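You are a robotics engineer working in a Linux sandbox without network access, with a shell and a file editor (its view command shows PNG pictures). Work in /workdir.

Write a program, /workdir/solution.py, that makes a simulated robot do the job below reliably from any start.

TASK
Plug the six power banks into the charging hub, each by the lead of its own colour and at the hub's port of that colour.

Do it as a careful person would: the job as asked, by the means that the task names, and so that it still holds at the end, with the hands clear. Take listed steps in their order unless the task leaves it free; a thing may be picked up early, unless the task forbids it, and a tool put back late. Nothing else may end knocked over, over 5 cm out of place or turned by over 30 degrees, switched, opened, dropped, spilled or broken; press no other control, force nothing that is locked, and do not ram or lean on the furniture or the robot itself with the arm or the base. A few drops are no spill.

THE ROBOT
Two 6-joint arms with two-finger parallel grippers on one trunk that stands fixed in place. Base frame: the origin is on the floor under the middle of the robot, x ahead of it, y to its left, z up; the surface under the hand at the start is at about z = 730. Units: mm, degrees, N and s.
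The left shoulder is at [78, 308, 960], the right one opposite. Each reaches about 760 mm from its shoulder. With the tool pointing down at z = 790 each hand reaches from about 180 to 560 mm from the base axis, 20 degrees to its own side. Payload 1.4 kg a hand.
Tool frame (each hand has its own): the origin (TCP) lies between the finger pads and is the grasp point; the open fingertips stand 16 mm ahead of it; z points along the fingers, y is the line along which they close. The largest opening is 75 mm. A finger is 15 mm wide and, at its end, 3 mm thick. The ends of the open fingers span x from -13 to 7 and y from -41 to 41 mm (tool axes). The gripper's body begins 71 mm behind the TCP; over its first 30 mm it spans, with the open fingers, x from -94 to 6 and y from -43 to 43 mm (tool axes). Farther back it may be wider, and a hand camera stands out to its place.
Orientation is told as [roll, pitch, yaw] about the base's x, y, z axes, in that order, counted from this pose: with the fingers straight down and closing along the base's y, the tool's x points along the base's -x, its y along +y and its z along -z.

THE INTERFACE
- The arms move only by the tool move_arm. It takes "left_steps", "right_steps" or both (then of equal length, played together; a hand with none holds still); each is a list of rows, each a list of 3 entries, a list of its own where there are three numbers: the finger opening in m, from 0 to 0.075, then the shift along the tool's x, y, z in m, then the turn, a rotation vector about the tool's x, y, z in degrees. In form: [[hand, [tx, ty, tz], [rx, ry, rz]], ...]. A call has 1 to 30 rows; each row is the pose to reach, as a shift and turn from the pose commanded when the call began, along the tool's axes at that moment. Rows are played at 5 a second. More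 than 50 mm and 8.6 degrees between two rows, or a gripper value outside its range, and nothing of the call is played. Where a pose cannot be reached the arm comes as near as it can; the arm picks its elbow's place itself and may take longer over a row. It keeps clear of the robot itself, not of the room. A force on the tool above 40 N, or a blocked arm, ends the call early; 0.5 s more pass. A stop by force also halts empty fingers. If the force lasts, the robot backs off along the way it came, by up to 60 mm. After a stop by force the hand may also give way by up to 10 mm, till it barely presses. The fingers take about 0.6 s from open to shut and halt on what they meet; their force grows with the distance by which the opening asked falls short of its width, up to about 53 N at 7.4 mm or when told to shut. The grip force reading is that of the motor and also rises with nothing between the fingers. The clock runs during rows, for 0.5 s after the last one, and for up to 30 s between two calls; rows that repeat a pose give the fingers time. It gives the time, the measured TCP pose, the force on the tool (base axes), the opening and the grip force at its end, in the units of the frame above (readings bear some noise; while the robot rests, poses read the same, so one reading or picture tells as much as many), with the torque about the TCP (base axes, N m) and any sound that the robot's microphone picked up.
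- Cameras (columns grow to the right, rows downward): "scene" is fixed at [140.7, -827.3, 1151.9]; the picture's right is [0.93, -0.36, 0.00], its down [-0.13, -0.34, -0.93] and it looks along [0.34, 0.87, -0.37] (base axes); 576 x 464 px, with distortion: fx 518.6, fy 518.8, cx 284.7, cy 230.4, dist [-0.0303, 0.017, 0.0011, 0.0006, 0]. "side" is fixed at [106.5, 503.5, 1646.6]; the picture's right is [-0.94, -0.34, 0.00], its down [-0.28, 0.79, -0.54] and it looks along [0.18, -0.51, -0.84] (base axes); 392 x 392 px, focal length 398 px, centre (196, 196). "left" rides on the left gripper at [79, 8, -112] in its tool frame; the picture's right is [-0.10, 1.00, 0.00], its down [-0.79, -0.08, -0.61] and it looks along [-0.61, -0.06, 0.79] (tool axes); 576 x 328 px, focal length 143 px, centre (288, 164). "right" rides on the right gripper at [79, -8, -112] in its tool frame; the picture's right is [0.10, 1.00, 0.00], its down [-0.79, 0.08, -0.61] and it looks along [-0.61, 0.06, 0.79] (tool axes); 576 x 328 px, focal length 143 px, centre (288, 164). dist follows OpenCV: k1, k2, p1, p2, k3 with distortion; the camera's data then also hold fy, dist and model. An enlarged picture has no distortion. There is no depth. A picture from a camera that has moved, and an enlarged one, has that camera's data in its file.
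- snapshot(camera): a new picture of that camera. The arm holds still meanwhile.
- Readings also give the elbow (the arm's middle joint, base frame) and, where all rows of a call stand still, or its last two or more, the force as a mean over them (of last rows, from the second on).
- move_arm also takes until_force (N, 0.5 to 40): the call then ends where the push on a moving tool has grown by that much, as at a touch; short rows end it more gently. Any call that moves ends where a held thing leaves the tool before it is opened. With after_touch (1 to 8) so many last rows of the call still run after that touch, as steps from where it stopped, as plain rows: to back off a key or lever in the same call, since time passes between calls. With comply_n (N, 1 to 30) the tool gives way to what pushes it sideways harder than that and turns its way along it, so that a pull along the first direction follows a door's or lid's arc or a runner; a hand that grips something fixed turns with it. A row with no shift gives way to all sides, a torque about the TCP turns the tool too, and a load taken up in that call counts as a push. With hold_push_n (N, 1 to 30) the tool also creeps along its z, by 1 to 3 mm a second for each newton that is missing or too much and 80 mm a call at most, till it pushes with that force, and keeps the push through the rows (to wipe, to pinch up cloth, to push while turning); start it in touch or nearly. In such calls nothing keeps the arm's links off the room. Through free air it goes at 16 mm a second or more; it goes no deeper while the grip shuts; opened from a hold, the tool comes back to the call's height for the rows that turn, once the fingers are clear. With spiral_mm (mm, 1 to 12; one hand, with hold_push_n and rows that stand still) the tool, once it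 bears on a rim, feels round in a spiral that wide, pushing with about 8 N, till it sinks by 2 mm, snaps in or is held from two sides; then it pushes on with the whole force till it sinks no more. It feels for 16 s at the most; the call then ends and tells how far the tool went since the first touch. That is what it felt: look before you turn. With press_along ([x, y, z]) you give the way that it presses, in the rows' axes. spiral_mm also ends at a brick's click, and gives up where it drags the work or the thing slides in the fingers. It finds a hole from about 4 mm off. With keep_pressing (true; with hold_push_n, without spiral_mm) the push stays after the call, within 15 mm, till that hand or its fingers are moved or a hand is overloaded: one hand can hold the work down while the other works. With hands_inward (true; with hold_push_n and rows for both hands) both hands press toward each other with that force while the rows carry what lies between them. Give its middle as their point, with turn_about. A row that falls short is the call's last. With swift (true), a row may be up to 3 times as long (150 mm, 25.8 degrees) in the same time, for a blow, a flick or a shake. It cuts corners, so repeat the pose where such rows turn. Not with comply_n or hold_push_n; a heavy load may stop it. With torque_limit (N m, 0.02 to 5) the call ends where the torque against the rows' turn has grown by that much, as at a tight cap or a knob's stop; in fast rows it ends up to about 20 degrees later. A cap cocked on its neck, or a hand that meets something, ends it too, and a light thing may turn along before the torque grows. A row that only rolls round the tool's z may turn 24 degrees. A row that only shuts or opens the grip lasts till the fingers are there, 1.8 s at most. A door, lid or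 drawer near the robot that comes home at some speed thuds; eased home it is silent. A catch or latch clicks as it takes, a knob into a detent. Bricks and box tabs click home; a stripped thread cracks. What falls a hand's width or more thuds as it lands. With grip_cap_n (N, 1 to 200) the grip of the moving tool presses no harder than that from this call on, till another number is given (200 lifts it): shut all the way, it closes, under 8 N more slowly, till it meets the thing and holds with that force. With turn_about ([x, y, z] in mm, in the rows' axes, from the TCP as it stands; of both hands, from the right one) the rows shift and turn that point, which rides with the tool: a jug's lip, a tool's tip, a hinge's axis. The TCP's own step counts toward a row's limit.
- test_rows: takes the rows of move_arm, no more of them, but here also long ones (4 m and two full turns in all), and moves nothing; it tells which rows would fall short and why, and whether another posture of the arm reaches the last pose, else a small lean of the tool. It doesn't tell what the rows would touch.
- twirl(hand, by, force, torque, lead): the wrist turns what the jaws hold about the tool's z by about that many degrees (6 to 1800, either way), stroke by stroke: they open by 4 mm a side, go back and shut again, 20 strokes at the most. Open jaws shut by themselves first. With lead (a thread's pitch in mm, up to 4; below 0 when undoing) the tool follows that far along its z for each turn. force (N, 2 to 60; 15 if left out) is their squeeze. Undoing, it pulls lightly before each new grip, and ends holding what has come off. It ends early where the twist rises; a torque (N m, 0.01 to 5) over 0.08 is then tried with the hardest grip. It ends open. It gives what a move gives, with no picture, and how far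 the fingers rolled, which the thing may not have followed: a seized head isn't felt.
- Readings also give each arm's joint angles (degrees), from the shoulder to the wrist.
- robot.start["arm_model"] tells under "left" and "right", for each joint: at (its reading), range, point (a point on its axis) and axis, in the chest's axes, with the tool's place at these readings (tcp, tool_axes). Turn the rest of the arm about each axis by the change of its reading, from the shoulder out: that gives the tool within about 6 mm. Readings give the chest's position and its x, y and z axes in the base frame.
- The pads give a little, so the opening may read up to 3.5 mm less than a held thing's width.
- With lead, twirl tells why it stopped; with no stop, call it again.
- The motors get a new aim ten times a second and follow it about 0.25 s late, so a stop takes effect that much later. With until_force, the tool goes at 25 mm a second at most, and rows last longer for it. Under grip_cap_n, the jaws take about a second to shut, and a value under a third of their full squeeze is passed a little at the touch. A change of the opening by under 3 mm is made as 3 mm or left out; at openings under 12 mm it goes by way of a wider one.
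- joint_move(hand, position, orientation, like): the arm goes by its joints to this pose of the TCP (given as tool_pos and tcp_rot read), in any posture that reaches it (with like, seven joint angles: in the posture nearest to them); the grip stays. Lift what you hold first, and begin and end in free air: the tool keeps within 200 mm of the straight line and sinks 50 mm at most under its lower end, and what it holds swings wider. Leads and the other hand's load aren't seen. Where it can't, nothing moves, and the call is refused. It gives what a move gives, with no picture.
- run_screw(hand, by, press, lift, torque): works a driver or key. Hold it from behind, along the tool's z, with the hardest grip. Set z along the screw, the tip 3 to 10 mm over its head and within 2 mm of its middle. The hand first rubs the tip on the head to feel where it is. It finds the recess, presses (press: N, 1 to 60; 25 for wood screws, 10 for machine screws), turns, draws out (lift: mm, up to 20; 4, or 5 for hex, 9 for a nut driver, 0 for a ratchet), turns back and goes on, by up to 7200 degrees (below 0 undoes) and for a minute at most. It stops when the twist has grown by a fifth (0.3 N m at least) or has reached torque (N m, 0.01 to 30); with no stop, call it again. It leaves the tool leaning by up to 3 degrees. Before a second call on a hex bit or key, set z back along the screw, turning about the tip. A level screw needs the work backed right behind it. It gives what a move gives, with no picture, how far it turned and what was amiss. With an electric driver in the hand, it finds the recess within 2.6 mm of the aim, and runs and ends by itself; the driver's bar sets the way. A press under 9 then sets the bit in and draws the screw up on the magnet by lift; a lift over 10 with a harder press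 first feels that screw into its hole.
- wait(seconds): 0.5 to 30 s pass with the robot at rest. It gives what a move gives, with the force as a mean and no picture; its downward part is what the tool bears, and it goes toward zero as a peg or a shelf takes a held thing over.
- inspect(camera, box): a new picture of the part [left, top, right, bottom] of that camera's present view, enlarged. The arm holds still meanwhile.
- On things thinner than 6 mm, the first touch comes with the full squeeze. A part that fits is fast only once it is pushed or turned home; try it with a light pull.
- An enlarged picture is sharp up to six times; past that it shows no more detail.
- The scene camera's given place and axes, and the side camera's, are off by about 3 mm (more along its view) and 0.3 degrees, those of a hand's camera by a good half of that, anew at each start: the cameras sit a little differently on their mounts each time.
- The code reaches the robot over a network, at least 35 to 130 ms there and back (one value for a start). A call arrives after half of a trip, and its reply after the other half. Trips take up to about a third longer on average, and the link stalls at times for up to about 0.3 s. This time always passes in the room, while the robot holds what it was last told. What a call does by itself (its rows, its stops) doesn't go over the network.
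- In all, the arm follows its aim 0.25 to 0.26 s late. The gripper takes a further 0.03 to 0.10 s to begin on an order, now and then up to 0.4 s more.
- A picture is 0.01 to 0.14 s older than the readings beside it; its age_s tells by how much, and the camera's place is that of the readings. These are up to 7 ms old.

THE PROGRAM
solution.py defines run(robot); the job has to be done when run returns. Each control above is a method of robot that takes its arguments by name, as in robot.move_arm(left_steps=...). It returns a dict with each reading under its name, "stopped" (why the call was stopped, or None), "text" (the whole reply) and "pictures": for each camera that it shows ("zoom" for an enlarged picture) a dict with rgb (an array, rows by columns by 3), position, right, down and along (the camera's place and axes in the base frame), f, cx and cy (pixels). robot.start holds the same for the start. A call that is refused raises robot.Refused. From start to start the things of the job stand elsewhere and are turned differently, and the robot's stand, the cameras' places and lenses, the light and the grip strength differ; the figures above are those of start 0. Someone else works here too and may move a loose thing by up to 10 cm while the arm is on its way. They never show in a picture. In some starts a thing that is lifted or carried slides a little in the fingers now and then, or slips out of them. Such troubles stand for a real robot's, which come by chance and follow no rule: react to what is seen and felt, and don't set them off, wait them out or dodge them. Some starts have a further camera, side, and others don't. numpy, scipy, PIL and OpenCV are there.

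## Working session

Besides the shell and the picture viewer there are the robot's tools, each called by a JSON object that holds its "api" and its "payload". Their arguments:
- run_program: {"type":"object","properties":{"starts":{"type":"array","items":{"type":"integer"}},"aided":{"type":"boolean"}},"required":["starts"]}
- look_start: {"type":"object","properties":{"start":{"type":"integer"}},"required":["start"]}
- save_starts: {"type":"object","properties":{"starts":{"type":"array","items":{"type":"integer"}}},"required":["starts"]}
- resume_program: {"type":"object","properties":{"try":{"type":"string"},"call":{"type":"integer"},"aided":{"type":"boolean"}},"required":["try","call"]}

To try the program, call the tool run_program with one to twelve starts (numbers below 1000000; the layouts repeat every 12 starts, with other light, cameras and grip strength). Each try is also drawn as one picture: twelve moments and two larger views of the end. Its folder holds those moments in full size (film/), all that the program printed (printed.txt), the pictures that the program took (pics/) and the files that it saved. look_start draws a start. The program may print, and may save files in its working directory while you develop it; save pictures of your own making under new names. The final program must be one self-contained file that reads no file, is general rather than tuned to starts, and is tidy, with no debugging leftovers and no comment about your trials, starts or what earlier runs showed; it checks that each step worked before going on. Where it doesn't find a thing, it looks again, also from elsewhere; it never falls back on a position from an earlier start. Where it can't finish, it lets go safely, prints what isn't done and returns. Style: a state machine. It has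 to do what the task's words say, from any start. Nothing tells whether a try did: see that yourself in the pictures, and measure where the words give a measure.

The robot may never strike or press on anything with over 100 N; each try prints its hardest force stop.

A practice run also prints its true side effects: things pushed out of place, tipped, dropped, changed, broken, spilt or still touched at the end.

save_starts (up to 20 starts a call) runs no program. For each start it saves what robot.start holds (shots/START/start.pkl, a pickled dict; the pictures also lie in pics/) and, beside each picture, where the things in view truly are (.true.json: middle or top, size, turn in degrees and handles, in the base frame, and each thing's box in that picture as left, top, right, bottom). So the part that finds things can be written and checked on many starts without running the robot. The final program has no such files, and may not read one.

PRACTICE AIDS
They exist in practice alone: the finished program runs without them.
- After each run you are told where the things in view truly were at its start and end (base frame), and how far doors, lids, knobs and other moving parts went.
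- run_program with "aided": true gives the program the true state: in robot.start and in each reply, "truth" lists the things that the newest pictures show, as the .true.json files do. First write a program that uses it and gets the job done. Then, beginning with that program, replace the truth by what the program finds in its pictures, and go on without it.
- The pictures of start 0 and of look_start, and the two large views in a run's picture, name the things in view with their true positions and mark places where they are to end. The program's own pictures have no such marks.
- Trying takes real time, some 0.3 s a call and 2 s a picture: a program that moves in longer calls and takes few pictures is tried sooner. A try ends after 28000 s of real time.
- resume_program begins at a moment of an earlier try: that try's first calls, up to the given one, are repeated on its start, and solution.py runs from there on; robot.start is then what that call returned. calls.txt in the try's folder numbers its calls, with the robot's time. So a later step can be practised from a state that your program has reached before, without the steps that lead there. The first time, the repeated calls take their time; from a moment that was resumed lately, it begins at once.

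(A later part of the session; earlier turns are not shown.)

```bash
cd /workdir && for s in 1 3 7 8; do echo == $s; cut -c1-210 runs/032_start$s/out.txt | tr -d "'" | sed 's/np.int64//g; s/ plug//g' | grep -v "^real"; done; python - <<'E'
import cv2,glob,numpy as np
fs=sorted(glob.glob('/workdir/runs/032*/hoist*.jpg')); print(fs)
ims=[cv2.resize(cv2.imread(f),None,fx=.62,fy=.62,interpolation=cv2.INTER_AREA) for f in fs]
cv2.imwrite('/workdir/v/m.png',np.concatenate(ims[:5],0))
E
```

```text
== 1
under [(red large, {(1): 42}), (orange large, {(0): 45})]
  hoist left [-59.9 195.2] [-286.5 185.7] [-310.0 200.0] cost 0.5 hook 42 [-88.0 200.0] hang 247 yaw -4>0 spot 73 #17
  pinch 2.3 [-2.9 0.5 0.0] [0.1 -10.0 4.9]
   gap 2.3
   gap 2.2
   gap 2.3
   gap 2.3
scan 19 25
under [(orange large, {(0): 37}), (orange small, {(0): 48})]
  tug left [-129.1 244.2] [-287.5 160.5] [-0.0 -175.0] cost 7.2 hook 37 [-193.5 139.0]  #27
  pinch 3.1 [-0.3 -1.2 0.0] [-2.3 -4.4 8.7]
scan 29 35
under [(orange large, {(0): 24}), (orange small, {(0): 46})]
== 3
under [(green large, {(5): 58}), (green small, {(5): 62}), (purple large, {(3): 39}), (purple small, {(3): 36}), (orange large, {(0): 2
  hoist right [-53.9 -203.4] [-275.9 -169.4] [-310.0 -220.0] cost 2.5 hook 25 [-88.0 -220.0] hang 255 yaw -16>0 spot -82 #17
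  pinch 2.9 [0.8 -5.4 0.0] [-1.5 5.1 3.0]
   gap 3.3
   gap 3.3
   gap 3.3
   gap 3.3
scan 19 25
under [(green large, {(5): 29}), (purple small, {(3): 49}), (orange large, {(0): 24}), (orange small, {(0): 33})]
  hoist right [-80.2 -220.9] [-304.5 -176.6] [-310.0 -140.0] cost 0.3 hook 0 [-88.0 -140.0] hang 247 yaw -15>0 spot 47 #27
  pinch 3.3 [-1.7 1.7 0.0] [1.8 -4.1 5.6]
   gap 3.3
   gap 3.3
   gap 3.3
   gap 3.3
scan 29 35
under [(green large, {(2): 56}), (green small, {(2): 62}), (yellow small, {(3): 7}), (orange large, {(0): 24}), (orange small, {(0): 33
  hoist right [-45.0 -12.7] [-221.8 -104.9] [-350.0 -40.0] cost 1.8 hook 0 [-128.0 -40.0] hang 279 yaw 16>0 spot 6 #37
  pinch 3.3 [2.1 -1.0 0.0] [2.0 -0.6 2.3]
   gap 3.3
   gap 3.3
   gap 3.3
   gap 3.3
scan 39 45
== 7
under [(blue large, {(0): 47}), (blue small, {(0): 49, (5): 29}), (red large, {(4): 39})]
  hoist left [-111.5 35.0] [-304.2 134.2] [-310.0 120.0] cost 1.6 hook 0 [-88.0 120.0] hang 263 yaw -26>0 spot -77 #17
  pinch 2.8 [-1.3 -2.3 0.0] [0.9 7.3 5.1]
   gap 2.8
   gap 2.8
   gap 2.8
   gap 2.8
scan 19 25
under [(red large, {(4): 41}), (red small, {(5): 9, (4): 34})]
  hoist left [-163.6 154.2] [-311.6 75.6] [-310.0 100.0] cost 4.6 hook 41 [-95.6 157.5] hang 327 yaw 13>14 spot 25 #27
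  pinch 2.5 [2.6 -2.4 0.0] [0.0 -7.6 9.2]
   gap 2.5
   gap 2.5
   gap 2.5
   gap 2.5
scan 29 35
under [(blue large, {(0): 28, (5): 10}), (blue small, {(0): 28})]
== 8
under [(purple large, {(1): 23}), (yellow large, {(5): 33}), (yellow small, {(5): 24}), (orange large, {(0): 25}), (orange small, {(0):
  hoist right [-33.2 -87.5] [-243.2 -62.2] [-310.0 -140.0] cost 1.1 hook 0 [-117.7 -251.0] hang 247 yaw -2>-29 spot 86 #17
  pinch 3.1 [0.9 1.6 0.0] [1.5 -5.0 3.6]
   gap 3.1
   gap 3.1
   gap 3.1
   gap 3.1
scan 19 25
under [(green large, {(5): 33}), (green small, {(5): 20}), (yellow small, {(5): 55, (1): 56}), (orange large, {(0): 26}), (orange small
  hoist right [-59.0 -147.8] [-281.8 -179.2] [-290.0 -80.0] cost 2.4 hook 32 [-179.0 112.3] hang 247 yaw 1>59 spot 86 #27
  pinch 2.7 [-3.0 -1.3 0.0] [1.4 -5.3 4.9]
   gap 2.7
   gap 2.7
   gap 2.7
   gap 2.7
scan 29 35
under [(blue large, {(3): 62}), (blue small, {(3): 56}), (yellow large, {(5): 60}), (yellow small, {(5): 59}), (orange large, {(0): 26}
  hoist left [-89.5 47.7] [-293.0 -44.9] [-330.0 -40.0] cost 1.2 hook 44 [-115.6 17.5] hang 247 yaw 31>14 spot -48 #37
  pinch 3.1 [0.0 -2.0 0.0] [0.8 0.4 8.4]
   gap 3.1
   gap 3.1
   gap 3.1
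   gap 3.1
scan 39 45
['/workdir/runs/032_start1/hoist1.jpg', '/workdir/runs/032_start3/hoist1.jpg', '/workdir/runs/032_start3/hoist2.jpg', '/workdir/runs/032_start3/hoist3.jpg', '/workdir/runs/032_start7/hoist1.jpg', '/workdir/runs/032_start7/hoist2.jpg', '/workdir/runs/032_start8/hoist1.jpg', '/workdir/runs/032_start8/hoist2.jpg', '/workdir/runs/032_start8/hoist3.jpg']
```

View /workdir/v/m.png

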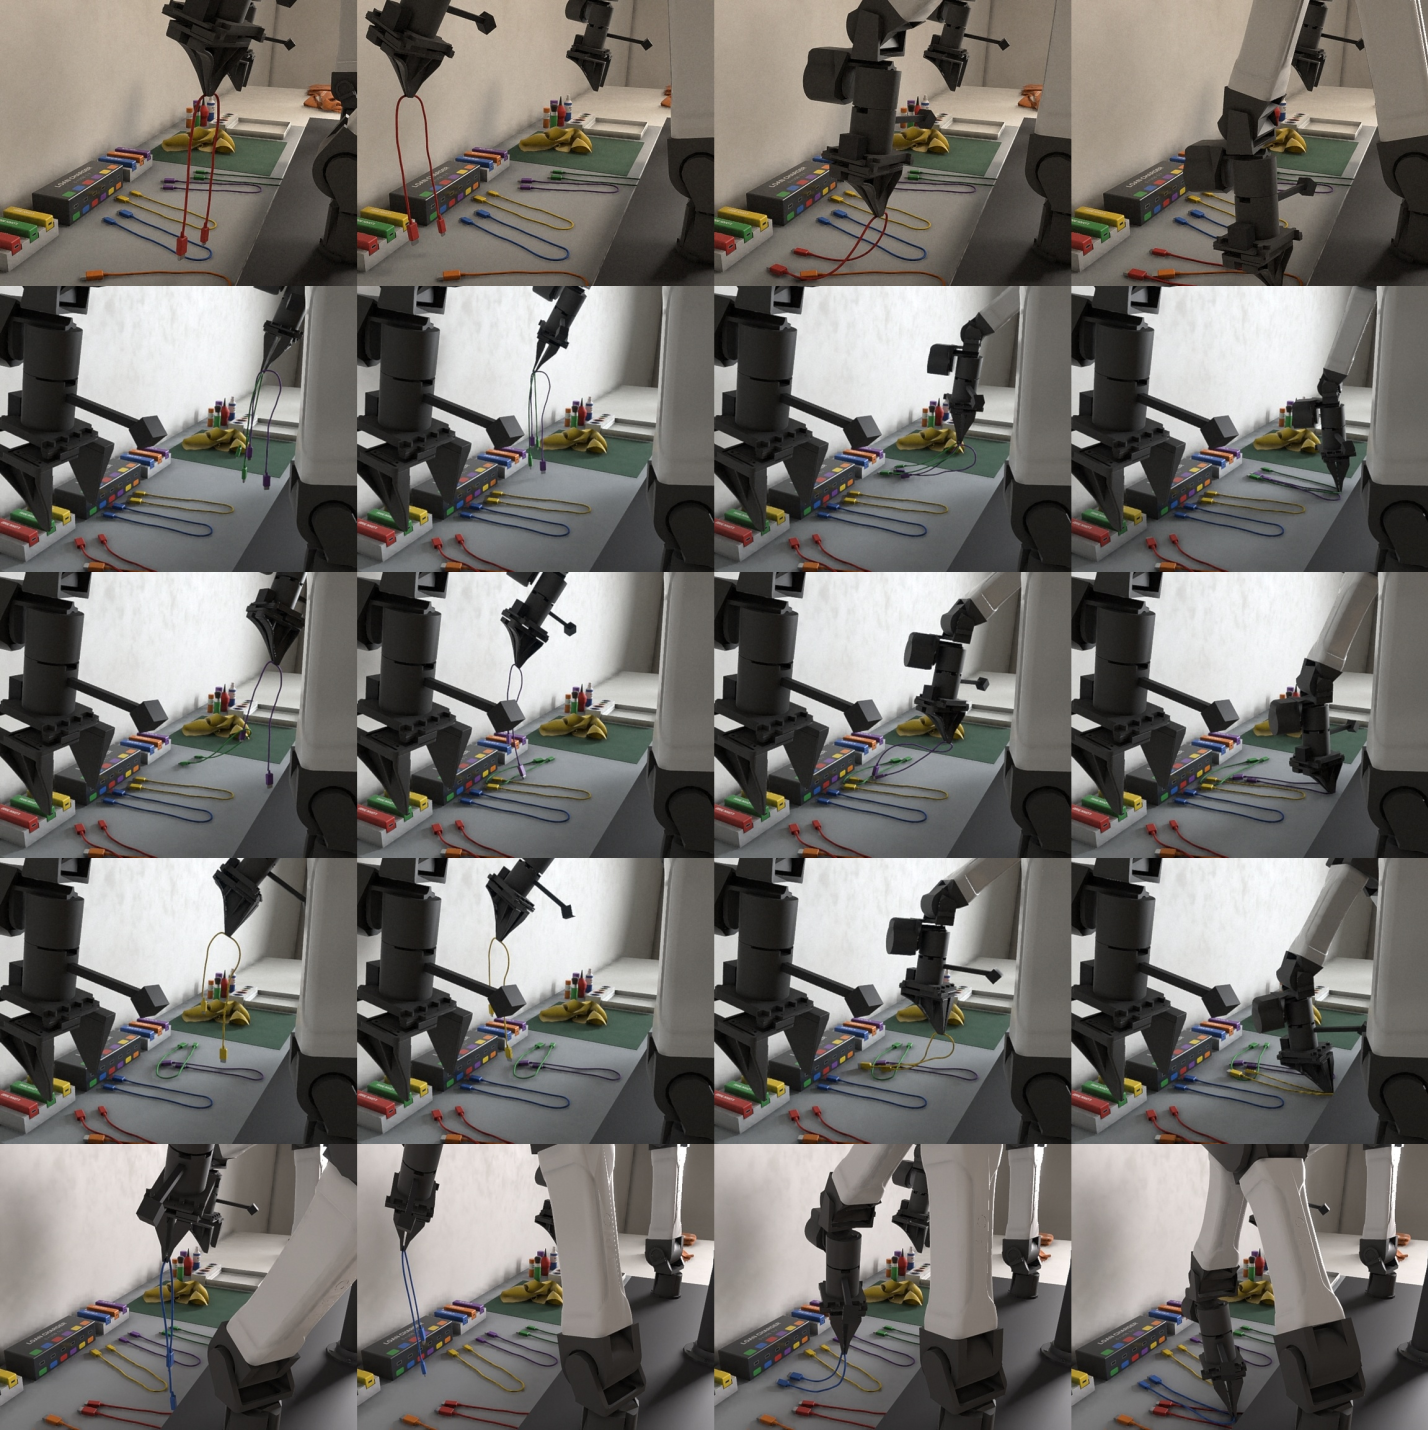

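```bash
cd /workdir && ls && wc -l src/*
```

```text
ba.pkl
core.py
dev.py
dry.py
e1.py
e10.py
e11.py
e12.py
e13.py
e14.py
e15.py
e16.py
e17.py
e18.py
e19.py
e2.py
e20.py
e21.py
e22.py
e23.py
e24.py
e25.py
e26.py
e27.py
e28.py
e29.py
e3.py
e30.py
e31.py
e32.py
e4.py
e5.py
e6.py
e7.py
e8.py
e9.py
ed.py
fitlib.py
held020.pkl
hue.py
last.sh
lib0.py
mk.py
mk.sh
mkres.py
mont.py
pics
plot.py
pnp.pkl
r1.py
runs
shots
solution.py
src
src_020
src_023
src_026
src_030
src_031
src_old
start0
t1.py
t10.py
t11.py
t2.py
t3.py
t4.py
t5.py
t6.py
t7.py
t8.py
t9.py
v
vis0.py
x1.py
x2.py
x3.py
x4.py
z_log.py
   86 src/a_geom.py
  205 src/b_vision.py
   73 src/c_things.py
  166 src/d_arm.py
   83 src/e_survey.py
  184 src/f_plugs.py
  183 src/g_grasp.py
  794 src/h_job.py
 1774 total
```

```bash
cd /workdir && cat src/h_job.py
```

```text
# ---------------------------------------------------------------- the job

CARRY_HEIGHT = 60.0
NARROW = 2.0
MOST_SETBACKS = 14
AWKWARD = 5.0  # the cost of a grasp above which the plug is first tugged into the open
EMPTY = -99.0  # the depth that stands for a port with nothing in it


class End:
    """One end of a lead, with the port that it belongs in.

    plug is how it lies, if that is known, and place is where it last did. side is where it lay of the other end.
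    tilts holds the arms that reach its port, each with the tilt of the fingers that it needs.
    """

    def __init__(self, colour, shape, port):
        self.colour, self.shape, self.port = colour, shape, np.array([0, port, PORT_HEIGHT])
        self.name = f'{COLOURS[colour]} {shape.name} plug'
        self.staged = pose((CARRY_HEIGHT - PORT_HEIGHT) * UP) @ self.at_port(-45)
        self.plug = self.place = self.partner = None
        self.line, self.under, self.tilts, self.hook, self.side = [], {}, {}, 0, 1
        self.seated = self.pushed = False
        self.setbacks = self.moves = self.misgrips = self.repeats = 0

    def at_port(self, depth):
        """The plug's pose in line with its port, with its tip that far in."""
        return pose(self.port + [depth, 0, 0] - self.shape.tip)

    def port_grasp(self, depth, tilt):
        return Grasp(Plug(self.colour, self.shape, self.at_port(depth)), play=11, tilt=tilt)

    def swung(self, T):
        """How the plug will lie once the other end is in its port: still at T, but pointing away from the new bend."""
        apart = T[:2, 3] - self.partner.port[:2] + [30, 0]
        sideways = np.degrees(np.arccos(min(norm(apart) / 400, 1))) * np.sign(apart[1])
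        yaw = wrap(np.degrees(np.arctan2(apart[1], apart[0])) - sideways)
        return pose(T[:3, 3], euler(yaw=np.clip(yaw, -80, 80))) if abs(apart[1]) > 70 else pose([45, 0, 0]) @ T

    def covered(self):
        """Whether this is a loose lead with another one on it."""
        return not self.partner.seated and bool(self.under or self.partner.under) and self.moves + self.partner.moves < 3

    def outward(self, place):
        """How far a place lies to the side of the middle of this lead's two ports. At the ports it is 1."""
        a, b = self.port[1], self.partner.port[1]
        return abs(2 * place[1] - a - b) / abs(a - b)

    def hampers(self, other):
        """How much it hampers the other plug if this lead goes first: by its bow, on its way, or by lying beneath."""
        if other.place is None:
            return 0
        covered = np.clip((other.place[0] + np.interp(self.outward(other.place), [0, 0.3, 0.9, 1.2], [210, 160, 95, 0])) / 50 + 0.5, 0, 1)
        passed = not self.seated and self.place is not None and (self.place[1] - other.place[1]) * (self.port[1] - other.place[1]) < 0
        beneath = 0.5 + self.under[other.colour] / 100 if other.colour in self.under and not self.seated else 0
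        return covered * (0.5 if self.outward(other.port) > 1 else 0.2) + 0.1 * passed + beneath

    def follow(self, plan, ends):
        """Follows the cable from the plug, and finds the last step at which each other lead lies on it.

        hook is the last of these where it would wrap round that lead and drag it along on the way to its port.
        """
        self.line = plan.follow(self.colour, flat(self.plug.T)) if self.plug else []
        covers = plan.covers(self.colour, self.line[:64])
        self.under = {colour: step for step, colour in covers.items()}
        around = {end.colour for end in ends if end.seated and end.outward(self.port) < 1}
        self.hook = max((step for step, colour in covers.items() if colour not in around and 4 < step < 45
                         and norm(self.line[step] - self.port) > 200 and self.moves < 3), default=0)

    def depth_in(self, view):
        """How far the plug is in its port, by where a view from above shows the back of its body; None if it doesn't."""
        length, width, height = self.shape.half
        u, v, places = cells(self.at_port(self.shape.seated) @ pose([-length, 0, 0.8 - height]),
                             (-11, 10), (-width - 4, width + 4), 0.25)
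        kinds = cv2.remap(view.masked([]), view.project(places).astype(np.float32), None, cv2.INTER_NEAREST, borderValue=UNSEEN)
        own = kinds == self.colour
        wide = own.sum(1) * 0.25 > width + 3.3
        if wide.sum() < 10:
            return EMPTY if (kinds[(u > 0) & (abs(v) < width)] == BARE).mean() > 0.8 else None
        back = wide.argmax()
        middle = np.median(v[back:back + 16][own[back:back + 16]])
        return self.shape.seated + u[back, 0] - 1.2 if back and abs(middle) < 3 else None


class Job:
    """The state machine. Each state is a method that does one step, checks it and returns the next state."""

    def __init__(self, robot):
        self.robot = robot
        self.arms = [Arm(robot, side) for side in ('left', 'right')]
        self.station = Station(self.arms)
        self.ends = []
        self.arm = self.end = self.plan = self.grasp = self.tug = self.drop = None
        self.held = self.lead = self.seat_view = self.marks = None
        self.setbacks = self.tries = 0
        self.reviewed, self.regripped = True, False

    def run(self, state=None):
        state = state or self.survey
        while state:
            checkpoint(self, state)  #D
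            try:
                state = state()
            except (Trouble, self.robot.Refused) as trouble:
                print(f'{self.end.name if self.end else state.__name__}: {trouble}')
                dbg('TROUBLE', trouble)  #D
                self.setbacks += 1
                if self.end:
                    self.end.setbacks += 1
                state = self.recover if self.setbacks < 80 else None
        for end in self.ends:
            if not end.seated:
                print(f'Not done: the {end.name} is not in its port.')

    # ---- helpers

    def park(self, arm):
        arm.opening = OPEN
        arm.move(inv(arm.station) @ tool([330, arm.sign * 400, 930], 10), pace=45, rest=0)

    def use(self, arm):
        """Makes this the working arm, with the other one out of its way."""
        for other in self.arms:
            if other is not arm and self.arm is not arm:
                self.park(other)
        self.arm = arm
        return arm

    def nearer_arm(self, y):
        """The arm on whose side that place lies. Near the middle, the working arm will do."""
        side = carry(self.arms[0].station, [0, y, 0])[1]
        return self.arm if self.arm and self.arm.sign * side > -100 else self.arms[int(side < 0)]

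    def open_ends(self):
        return [end for end in self.ends if not end.seated and end.setbacks + end.moves / 2 < MOST_SETBACKS]

    def next_ends(self):
        """The open ends of the lead that has been begun, or else all of them."""
        ends = self.open_ends()
        return ([end for end in ends if self.end in (end, end.partner)]
                or [end for end in ends if end.partner.seated and end.setbacks < 4] or ends)

    def solids(self):
        return FURNITURE + [carry(end.at_port(end.shape.seated), end.shape.bounds) for end in self.ends if end.seated]

    def chart(self, view):
        self.plan = Plan(view, self.solids(), [end.colour for end in self.ends if end.seated], self.plan)
        return self.plan

    def look_down(self, place, tilt=None):
        """Goes to a standpoint over the table, and gives the plan with what shows from there."""
        tilt = np.interp(place[0], [-220, -120, -60, -40], [-15, -3, -3, 12]) if tilt is None else tilt
        arm = self.use(self.nearer_arm(place[1]))
        arm.offsets, arm.opening = arm.usual_offsets, OPEN
        arm.move(arm.within_reach(tool(place, tilt)), pace=45)
        view = arm.look(carry(arm.where(), [0, 0, place[2]]) * [1, 1, 0] - [5, 0, 0], 2)
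        arm.register(view, self.station.parts())
        return self.chart(view)

    def can_take(self, arm, grasp, T=None, spare=0):
        return (all(arm.reserve(grasp.tool_pose(height, grasp.sweep, T)) >= spare for height in (0, CARRY_HEIGHT))
                and arm.room(grasp.tool_pose(0, grasp.sweep, T), grasp.opening, self.solids()) > 3)

    def can_serve(self, end, T, spare=0):
        """Whether an arm that reaches that end's port could take its plug at the pose T."""
        plug = Plug(end.colour, end.shape, T)
        return any(self.can_take(arm, Grasp(plug, tilt=tilt), spare=spare) for arm, tilt in end.tilts.items())

    def shifts(self, first, poses):
        """How many of a lead's plugs, lying at these poses, would have to be shifted if that end went first."""
        return 2 - self.can_serve(first, poses[first]) - self.can_serve(first.partner, first.partner.swung(poses[first.partner]))

    def berths(self):
        """Level poses for the bend of the loose lead that leave its plugs in the open and easy to serve, best first."""
        end = self.end
        crowding = self.plan.crowding(end.colour)
        costs = {}
        for x, y, yaw in product(range(-350, -229, 20), range(-280, 281, 20), range(-60, 61, 15)):
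            places = carry(pose([x, y, 0], euler(yaw=yaw)), [(LEG + u, v, 0) for u in (-20, 5) for v in (-22, 22)])
            costs[x, y, yaw] = (self.plan.at(places, crowding).sum() / 2 + astray(places).max() / 6 + abs(yaw) / 45
                                + abs(y - end.line[len(end.line) // 2, 1]) / 150)
        found = []
        for x, y, yaw in sorted(costs, key=costs.get)[:120]:
            berth = pose([x, y, 0], euler(yaw=yaw))
            poses = {each: berth @ pose([LEG, 22 * each.side, each.shape.half[2]]) for each in (end, end.partner)}
            found.append((costs[x, y, yaw] + 1.5 * min(self.shifts(first, poses) for first in poses), berth))
        return sorted(found, key=lambda each: each[0])

    def ways_to_free(self):
        """The ways to get the plug into the open, best first. A loose lead is hoisted if it can be, else tugged."""
        end, chance = self.end, np.random.default_rng(self.setbacks)

        def rank(way):
            return way.cost + min(end.setbacks, 3) * chance.random()

        if not end.partner.seated and end.moves < 6:
            lifts = [hoist for hoist in hoists(self.plan, end.colour, end.line)
                     if hoist.cost < 7 and any(arm.reserve(hoist.tool_pose(70)) >= 0 for arm in self.arms)]
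            yield from sorted((Hoist(hoist.spot, hoist.bend, hoist.hang, hoist.cost + cost, berth)
                               for cost, berth in self.berths() for hoist in lifts[:6]), key=rank)
        yield from sorted((tug for tug in tugs(self.plan, end)[:600] if tug.cost < 8 or not end.hook), key=rank)

    def can_follow(self, arm, tug):
        return all(arm.reserve(T) >= 0 and arm.room(T, tug.OPENING, self.solids()) > 3 for T in tug.path(arm)[::-1] + [tug.tool_pose(70)])

    def free_place(self, askew=False):
        """A level pose for the plug on a clear part of the table, where a serving arm can take it again.

        A plug lies flat only while its cable is at ease. So a loose lead is drawn along behind it, and the end of a
        plugged one is moved and turned little, unless it is askew: then it goes back to its own side of the other end.
        """
        end, grasp, plug = self.end, self.grasp, self.grasp.plug
        x, y = np.mgrid[-236:-64:12, -280:281:14].reshape(2, -1)
        places, start, anchor, bend = np.stack([x, y], 1), plug.T[:2, 3], end.partner.port[:2], end.line[:55][-1, :2]
        easy = np.degrees(np.arctan2(y - bend[1], x - bend[0]))
        if end.partner.seated:
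            side = end.side if askew else np.sign(start[1] - anchor[1])
            swing = np.clip(wrap(easy - np.degrees(np.arctan2(*(start - bend)[::-1]))), -20, 20)
            easy = np.clip((y - anchor[1]) / 3, -60, 60) if askew else angles(plug.T)[2] + swing
            strain = np.clip(4 - (y - anchor[1]) * side / 12, 0, 8) + np.maximum(norm(places - anchor, axis=1) - 330, 0) / 20
        else:
            strain = np.maximum(norm(start - bend) - 15 - norm(places - bend, axis=1), 0) / 15
        from_front = grasp.spot[0, 0] < 0
        crowding, ahead = self.plan.crowding(end.colour), np.stack([np.cos(np.radians(easy)), np.sin(np.radians(easy))], 1)
        costs = (self.plan.at(places, crowding) + self.plan.at(places + 20 * ahead, crowding) / 2 + strain
                 + norm(places - start, axis=1) / 120 + end.moves / 2 * np.random.default_rng(end.moves).random(len(x)))
        for i in sorted(np.flatnonzero(self.arm.spans(places)), key=costs.item):
            settled = pose([*places[i], plug.shape.half[2]], euler(yaw=easy[i]))
            if from_front or self.can_serve(end, settled, spare=4):
                for yaw in sorted(range(-120, 121, 20), key=abs) if from_front else easy[i] + np.array([0, -20, 20, -40, 40]):
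                    if self.can_take(self.arm, grasp, place := pose(settled[:3, 3], euler(yaw=yaw))):
                        return place
        return None

    def any_place(self, askew=False):
        """A free place for the plug, or else the one that it came from."""
        place, plug = self.free_place(askew), self.grasp.plug
        return pose(plug.shape.half * UP) @ flat(plug.T) if place is None else place

    def travel(self, goal):
        """Carries the plug to a tool pose, in an arch that keeps its lead off the others."""
        start = self.arm.where()
        rise = pose(np.clip(norm(goal[:2, 3] - start[:2, 3]) / 2 - 20, 0, 90) * UP)
        self.arm.move(*[self.arm.within_reach(rise @ between(start, goal, share)) for share in (0.25, 0.85)], goal, pace=25)
        self.check_grip()

    def holding(self):
        return self.arm.opening == 0 and self.arm.gap > 6

    def holding_flat(self):
        """Whether the fingers are shut on the plug's two sides, and on nothing else."""
        return -2.5 < self.arm.gap - self.grasp.width < 0.3

    def check_grip(self):
        if not self.holding():
            raise Trouble('it is no longer in the fingers')

    def measure_lying(self, steady):
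        """Measures the plug under the fingers, and gives where they are from their spot.

        It is tried as it was last seen, then as raised or rolled by a cable, then as shifted.
        """
        plug = self.grasp.plug
        expected, view = plug.T, self.arm.look(plug.T[:3, 3], 5)
        ray = plug.plan.view.T[:3, 3] - expected[:3, 3]
        raised = np.outer((0, 6, 12), ray / ray[2] @ expected[:3, :3])
        guesses = [([(0, 0, 0), (4, 0, 0), (-4, 0, 0)], [0], [0], 0.25)] * steady + [
            ([(0, 0, 0), (0, 0, 3)], (0, 9)), (raised, (0, 10), (-40, 0, 40, 90)),
            (product(range(-16, 17, 8), range(-12, 13, 6), [0]),)]
        share, best = 0, expected
        for guess in guesses:
            if share < 0.72:
                plug.T = expected
                share, best = max((share, best), (plug.search(view, *guess), plug.T), key=lambda found: found[0])
< truncated lines 277-517 >
...90), tug.tool_pose(45))
        self.lead = 0.8 * (arm.joints(tug.tool_pose(45)) - arm.q)
        strands = Plan(arm.look(tug.spot[:3, 3], 3), self.solids()).strands(self.end.colour)
        off = [carry(inv(strand), tug.spot[:3, 3]) for strand in strands]
        if not any(norm(each) < 18 for each in off):
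            raise Trouble('its cable is not where it was seen')
        nearest = np.argmin([norm(each) + 15 * abs(strand[:3, 1] @ tug.spot[:3, 0]) for each, strand in zip(off, strands)])
        tug.spot = pose(carry(strands[nearest], off[nearest] * [1, 0, 0]), tug.spot[:3, :3])
        arm.move(tug.tool_pose(20), lead=self.lead, pace=10)
        self.lead = self.lead + 0.7 * (arm.joints(tug.tool_pose(20)) - arm.q)
        arm.move(tug.tool_pose(-4), lead=self.lead, pace=6)
        arm.grip(0, tug.SQUEEZE)
        dbg('  pinch', arm.gap, off[nearest], carry(inv(tug.spot), arm.fingertips()))  #D
        if not 0.4 < arm.gap < 5:
            raise Trouble(f'the fingers shut to {arm.gap:.0f} mm on its cable')
        return self.pull

    def pull(self):
        """Pulls the cable along its way, and lets go of it. The light grip slips before a caught lead is torn out."""
        arm, tug = self.arm, self.tug
        *path, above = tug.path(arm)
        arm.move(*path, lead=self.lead, pace=12)
        slipped = arm.gap < 0.4
        dbg('  pulled', arm.gap)  #D
        arm.grip(tug.OPENING)
        arm.move(above, pace=25, rest=0)
        if slipped:
            raise Trouble('its cable slipped out of the fingers')
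        self.end.misgrips, self.end.place = 0, tug.landing
        if isinstance(tug, Hoist):
            self.end.partner.place = tug.landing
        return self.scan

    def hover(self):
        """Brings the fingers over the plug, and measures its place from there."""
        arm, grasp = self.arm, self.grasp
        self.end.misgrips += 1
        arm.offsets, arm.opening = arm.usual_offsets, NARROW
        arm.move(grasp.tool_pose(90, grasp.sweep), grasp.tool_pose(48, grasp.sweep))
        self.lead = 0.8 * (arm.joints(grasp.tool_pose(48, grasp.sweep)) - arm.q)
        arm.register(arm.look(carry(arm.where(), [0, 0, 30]), 2), self.station.parts())
        self.measure_lying(steady=False)
        return self.descend

    def descend(self):
        """Lowers the fingers round the plug. They open only just above it, so that no cable gets between them."""
        arm, grasp = self.arm, self.grasp
        above = grasp.tool_pose(14, grasp.sweep)
        for attempt in range(4):
            arm.move(*[grasp.tool_pose(30, grasp.sweep)] * (attempt > 0), above, lead=self.lead, pace=8)
            self.lead = self.lead + 0.7 * (arm.joints(above) - arm.q)
            error = carry(inv(grasp.frame()), arm.fingertips()) - [grasp.sweep, 0, 14]
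            dbg('  err', error)  #D
            if (abs(error[:2]) < [3, (grasp.opening - grasp.width) / 6]).all():
                break
        arm.grip(grasp.opening)
        if grasp.sweep:
            arm.move(grasp.tool_pose(0, grasp.sweep), grasp.tool_pose(0, -3), lead=self.lead, pace=5, rest=0)
        arm.move(grasp.tool_pose(-2), lead=self.lead, pace=4)
        return self.take

    def take(self):
        """Makes sure that the plug lies between the fingers, and shuts them. One that is caught askew is only shifted."""
        arm, grasp, plug = self.arm, self.grasp, self.grasp.plug
        ahead, height = 0, -2
        for attempt in range(5):
            error = self.measure_lying(steady=True)
            if abs(error[1]) > (grasp.opening - grasp.width) / 2 + 2.5:
                raise Trouble('a finger came down on it')
            if attempt == 4 or (abs(error[0]) < 3 and error[2] < 3):
                break
            ahead, height = np.clip(ahead - 0.8 * error[0], -16, 16), height - np.clip(error[2] - 1.5, 0, 3)
            arm.move(grasp.tool_pose(5, ahead), grasp.tool_pose(height, ahead), lead=self.lead, pace=4)
        off = inv(grasp.frame()) @ arm.where()
        arm.grip(0)
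        dbg('  gap', arm.gap, carry(inv(grasp.frame()), arm.fingertips()))  #D
        if not self.holding_flat():
            arm.look(plug.T[:3, 3], 4)  #D
            if not 6 < arm.gap < grasp.width + 3.5 * (grasp.clutter() < 1.5):
                raise Trouble(f'the fingers shut to {arm.gap:.0f} mm on it')
            self.drop = self.any_place(askew=True)
        self.end.misgrips, self.tries, self.regripped = 0, 0, False
        squared = pose(off[:3, 3] * [1, 0, 1], tool((0, 0, 0), np.degrees(np.arcsin(off[0, 2])))[:3, :3])
        self.held = inv(grasp.frame() @ squared) @ pose(plug.T[:3, 3], euler(0, *angles(plug.T)[1:]))
        return self.lift

    def lift(self):
        """Draws the plug out from under other cables, and raises it."""
        arm, grasp = self.arm, self.grasp
        back = pose(-grasp.snag() * flat(grasp.plug.T)[:3, 0])
        if grasp.snag():
            arm.move(back @ grasp.tool_pose(4), pace=10, rest=0)
        arm.move(back @ grasp.tool_pose(CARRY_HEIGHT), pace=15, rest=0)
        self.check_grip()
        return self.offer if self.drop is None else self.shift

    def shift(self):
        """Lays the plug on its free place, drawing its cable straight behind it.

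        One that changes sides is first swung out wide, to undo the loop. One that is held on edge is tipped.
        """
        arm, grasp, end = self.arm, self.grasp, self.end
        sides = np.sign(np.array([grasp.plug.T[1, 3], self.drop[1, 3]]) - end.partner.port[1])
        grasp.plug.T = self.drop
        if end.partner.seated and sides[0] != sides[1]:
            self.travel(arm.within_reach(pose([0, 120 * sides[1], 0]) @ grasp.tool_pose(CARRY_HEIGHT)))
        self.travel(arm.within_reach(pose(-25 * self.drop[:3, 0]) @ grasp.tool_pose(40)))
        hanging = -carry(grasp.tool_pose(0) @ self.held, end.shape.bounds)[:, 2].min()
        down = grasp.tool_pose(max(hanging - 3, -1))
        if arm.gap < grasp.width - 2.5:
            down = pose(7 * UP) @ self.drop @ pose(axes=euler(35 * (-1) ** end.moves)) @ inv(self.drop) @ down
        arm.move(pose(14 * UP) @ down, pace=15, rest=0)
        arm.move(down, pace=6)
        arm.grip(grasp.width + 14)
        arm.move(pose(30 * UP) @ down, grasp.tool_pose(90), rest=0)
        end.moves, end.place = end.moves + 1, self.drop[:3, 3]
        return self.scan

    def offer(self):
        """Measures the held plug before a port of another colour, and brings it in front of its own."""
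        arm, end = self.arm, self.end
        ports = np.array([other.port[1] - end.port[1] for other in self.ends if other is not end])
        aside = ports[(abs(ports) - 0.3 * arm.sign * ports).argmin()]
        self.travel(pose([0, aside, 0]) @ end.staged @ inv(self.held))
        moved = {other.colour for other in self.ends if other.pushed and other.shape is SMALL} - {end.colour}
        registered = arm.register(arm.look(end.port + [0, aside / 2, 0], 2.2), self.station.parts(without=moved))
        self.seat_view = arm.look((arm.where() @ self.held)[:3, 3], 6), arm.where()
        shown = self.measure_held([(0, 0, rise) for rise in (-3, 0, 3)], (-16, -8, 0, 8, 16))
        shift, _, _, roll, pitch, yaw = self.seat()
        finger = carry(end.at_port(end.shape.seated) @ inv(self.held), fingers(arm.gap)[0])
        if not (shown and self.holding_flat() and shift < 8 and abs(pitch) < 17 and max(abs(roll), abs(yaw)) < 8 and finger[finger[:, 2] < 50, 0].max() < 1):
            dbg('  BAD SEAT')  #D
            self.drop = self.any_place()
            return self.shift
        arm.move(end.staged @ inv(self.held), pace=15, rest=0)
        arm.move(pose([0, 0, 3]) @ end.at_port(-22) @ inv(self.held), pace=10)
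        if not (self.sight_port() or registered):
            raise Trouble('its port does not show')
        self.lead = np.zeros(6)
        self.touch((-16, -12, -10, -8, -6, -6), ())
        self.lead = self.joints_at(-6) - arm.q
        arm.register(arm.look(end.port, 2.6), self.marks, (3, 1.5, 0.7), least=45)
        return self.align

    def align(self):
        """Touches the port with the tip again and again, each time aiming off by the last error.

        The touches also tell how far the plug is from the camera. A tip that stays put in spite of a new aim is
        already held by the port's mouth.
        """
        arm, end = self.arm, self.end
        aside = np.array([(0, 0, 0), (0, 0, 0), (0, 0, 0.9), (0, 0, -0.9)][self.tries])
        last = last_lead = None
        for touch in range(10):
            self.touch((-12, -12, -10, -8, -6, -4, -2, 0, 2), (1, 1) if touch else (3, 3, 1, 1))
            error = self.tip_offset() - aside
            if error[0] < -8:
                raise Trouble('something is in the way of its port')
            if last is not None and norm(error - last) < 0.35 and abs(error[1:]).max() < 3.5:
                self.lead = last_lead
                dbg('  go stuck', error)  #D
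                return self.push
            ray = end.port - (arm.where() @ arm.mount)[:3, 3]
            nearer = -ray / ray[0] * (error[0] - 0.5) * (0.4 if touch and abs(error[0]) < 1.5 else 0.9)
            self.held = inv(arm.where()) @ pose(nearer) @ arm.where() @ self.held
            if norm(nearer) > 1.5:
                self.measure_held([(0, 0, 0)], [0])
            last, last_lead = carry(arm.where() @ self.held, end.shape.tip) - end.port - aside, self.lead
            if abs(last[1:]).max() < 0.9 + 0.07 * touch and (touch == 0 or error[0] < 1.8):
                dbg('  go', last)  #D
                return self.push
            self.lead = self.lead + 0.6 * (arm.joints(pose(-last * [0, 1, 1]) @ arm.where()) - arm.q)
        raise Trouble('it does not come in line with its port')

    def push(self):
        """Pushes the plug till it snaps home, harder each time as long as it is going in.

        One that seems home without a snap is let go of and looked at. One that is not is drawn out and offered again.
        """
        arm, end = self.arm, self.end
        end.pushed, self.reviewed = True, False
        arm.sounds.discard('snap')
        for force in end.shape.force + np.array([0] if self.regripped else [0, 4, 8]):
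            self.press(2, force)
            end.seated = 'snap' in arm.sounds
            depth = self.tip_offset()[0]
            dbg('  F', force)  #D
            if end.seated or not 1.5 < depth < end.shape.seated + 2:
                break
        if end.seated or self.regripped or depth > end.shape.seated - 1.5:
            return self.release
        self.press(-10, -14 if depth > 2 else -5)
        arm.move(end.at_port(-25) @ inv(self.held), end.staged @ inv(self.held), pace=10, rest=0)
        self.tries += 1
        if self.tries > 3:
            raise Trouble('it does not go into its port')
        return self.offer

    def release(self):
        """Takes the load off the plug in its port, and lets go of it."""
        arm, end = self.arm, self.end
        arm.move(end.at_port(self.depth()) @ inv(self.held), lead=self.lead, rest=1)
        arm.grip(2 * end.shape.half[1] + 10)
        arm.move(pose([0, 0, 25]) @ arm.where(), pose([-10, 0, 70]) @ arm.where(), pace=18, rest=0)
        return self.scan if end.seated else self.review

    def review(self):
        """Looks at the ports, more often where a plug doesn't seem home, and goes back to such a plug."""
        self.end = self.drop = self.held = None
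        depths = {end: [] for end in self.ends if end.pushed}

        def votes(end):
            home = sum(depth > end.shape.seated - 1.8 - 0.7 * end.repeats for depth in depths[end])
            return 2 * home - len(depths[end])

        for end in sorted(depths, key=lambda end: -self.arm.sign * end.port[1]):
            for aside in (-15, 15, 0, -8, 8):
                if -3 < votes(end) < 2:
                    y = end.port[1] + aside
                    self.look_down([-30, y, 130], -3)
                    view = self.arm.look([-25, y, PORT_HEIGHT], 3)
                    for other in depths:
                        if abs(other.port[1] - y) < 95 and (depth := other.depth_in(view)) is not None:
                            depths[other].append(depth)
        dbg('review', ' '.join(COLOURS[e.colour][0] + e.shape.name[0].upper() + str(np.array(depths[e]) - e.shape.seated) for e in depths))  #D
        self.reviewed = True
        for arm in self.arms:
            arm.sounds.clear()
        for end in depths:
            end.seated = votes(end) > (-3 if end.seated else 1)
        for end in self.open_ends():
            if depths.get(end) and (depth := np.median(depths[end])) > -3:
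                end.repeats, end.moves = end.repeats + 1, end.moves + 1
                self.end, self.grasp, self.reviewed = end, end.port_grasp(depth, TILTS[0]), False
                self.use(max(self.arms, key=lambda arm: arm.reserve(self.grasp.tool_pose(0))))
                return self.regrip
        return self.scan

    def regrip(self):
        """Takes hold of a plug that is in its port, but not home."""
        arm, grasp = self.arm, self.grasp
        arm.offsets, arm.opening, self.lead, self.tries = arm.usual_offsets, grasp.opening, np.zeros(6), 0
        arm.move(grasp.tool_pose(70), grasp.tool_pose(35))
        self.marks = self.station.parts()
        if not arm.register(arm.look(self.end.port, 2.4), self.marks, least=40):
            raise Trouble('its port does not show')
        for height in (24, 16, 0):
            arm.move(grasp.tool_pose(height), lead=self.lead, pace=5)
            self.lead = self.lead + 0.7 * (arm.joints(grasp.tool_pose(height)) - arm.q)
        arm.grip(0)
        dbg('  gap', arm.gap, carry(inv(grasp.frame()), arm.fingertips()))  #D
        if not self.holding_flat():
            raise Trouble(f'the fingers shut to {arm.gap:.0f} mm on it')
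        self.held, self.regripped = inv(arm.where()) @ grasp.plug.T, True
        return self.push

    def recover(self):
        """Gets clear. A plug that was on its way to its port is laid on a free place; any other is let go of."""
        arm = self.arm
        if self.end and not self.end.seated and self.held is not None and self.holding() and arm.fingertips()[2] > 12 and self.depth() < 1.5:
            back = pose([min(-90 - arm.fingertips()[0], 0), 0, 0]) @ arm.where()
            if self.drop is None:
                self.drop = self.any_place()
                arm.move(back, pose([0, 0, CARRY_HEIGHT - arm.fingertips()[2]]) @ back, pace=10, rest=0)
                return self.shift
            arm.move(back, pose([0, 0, 5 - arm.fingertips()[2]]) @ back, pace=10)
        self.end = None
        arm.grip(min(arm.gap + 12, OPEN))
        arm.move(pose([0, 0, max(110 - arm.where()[2, 3], 0)]) @ arm.where(), pace=20, rest=0)
        return self.scan if self.ends else self.survey

    def finish(self):
        for arm in self.arms:
            self.park(arm)


def run(robot):
    Job(robot).run()
```

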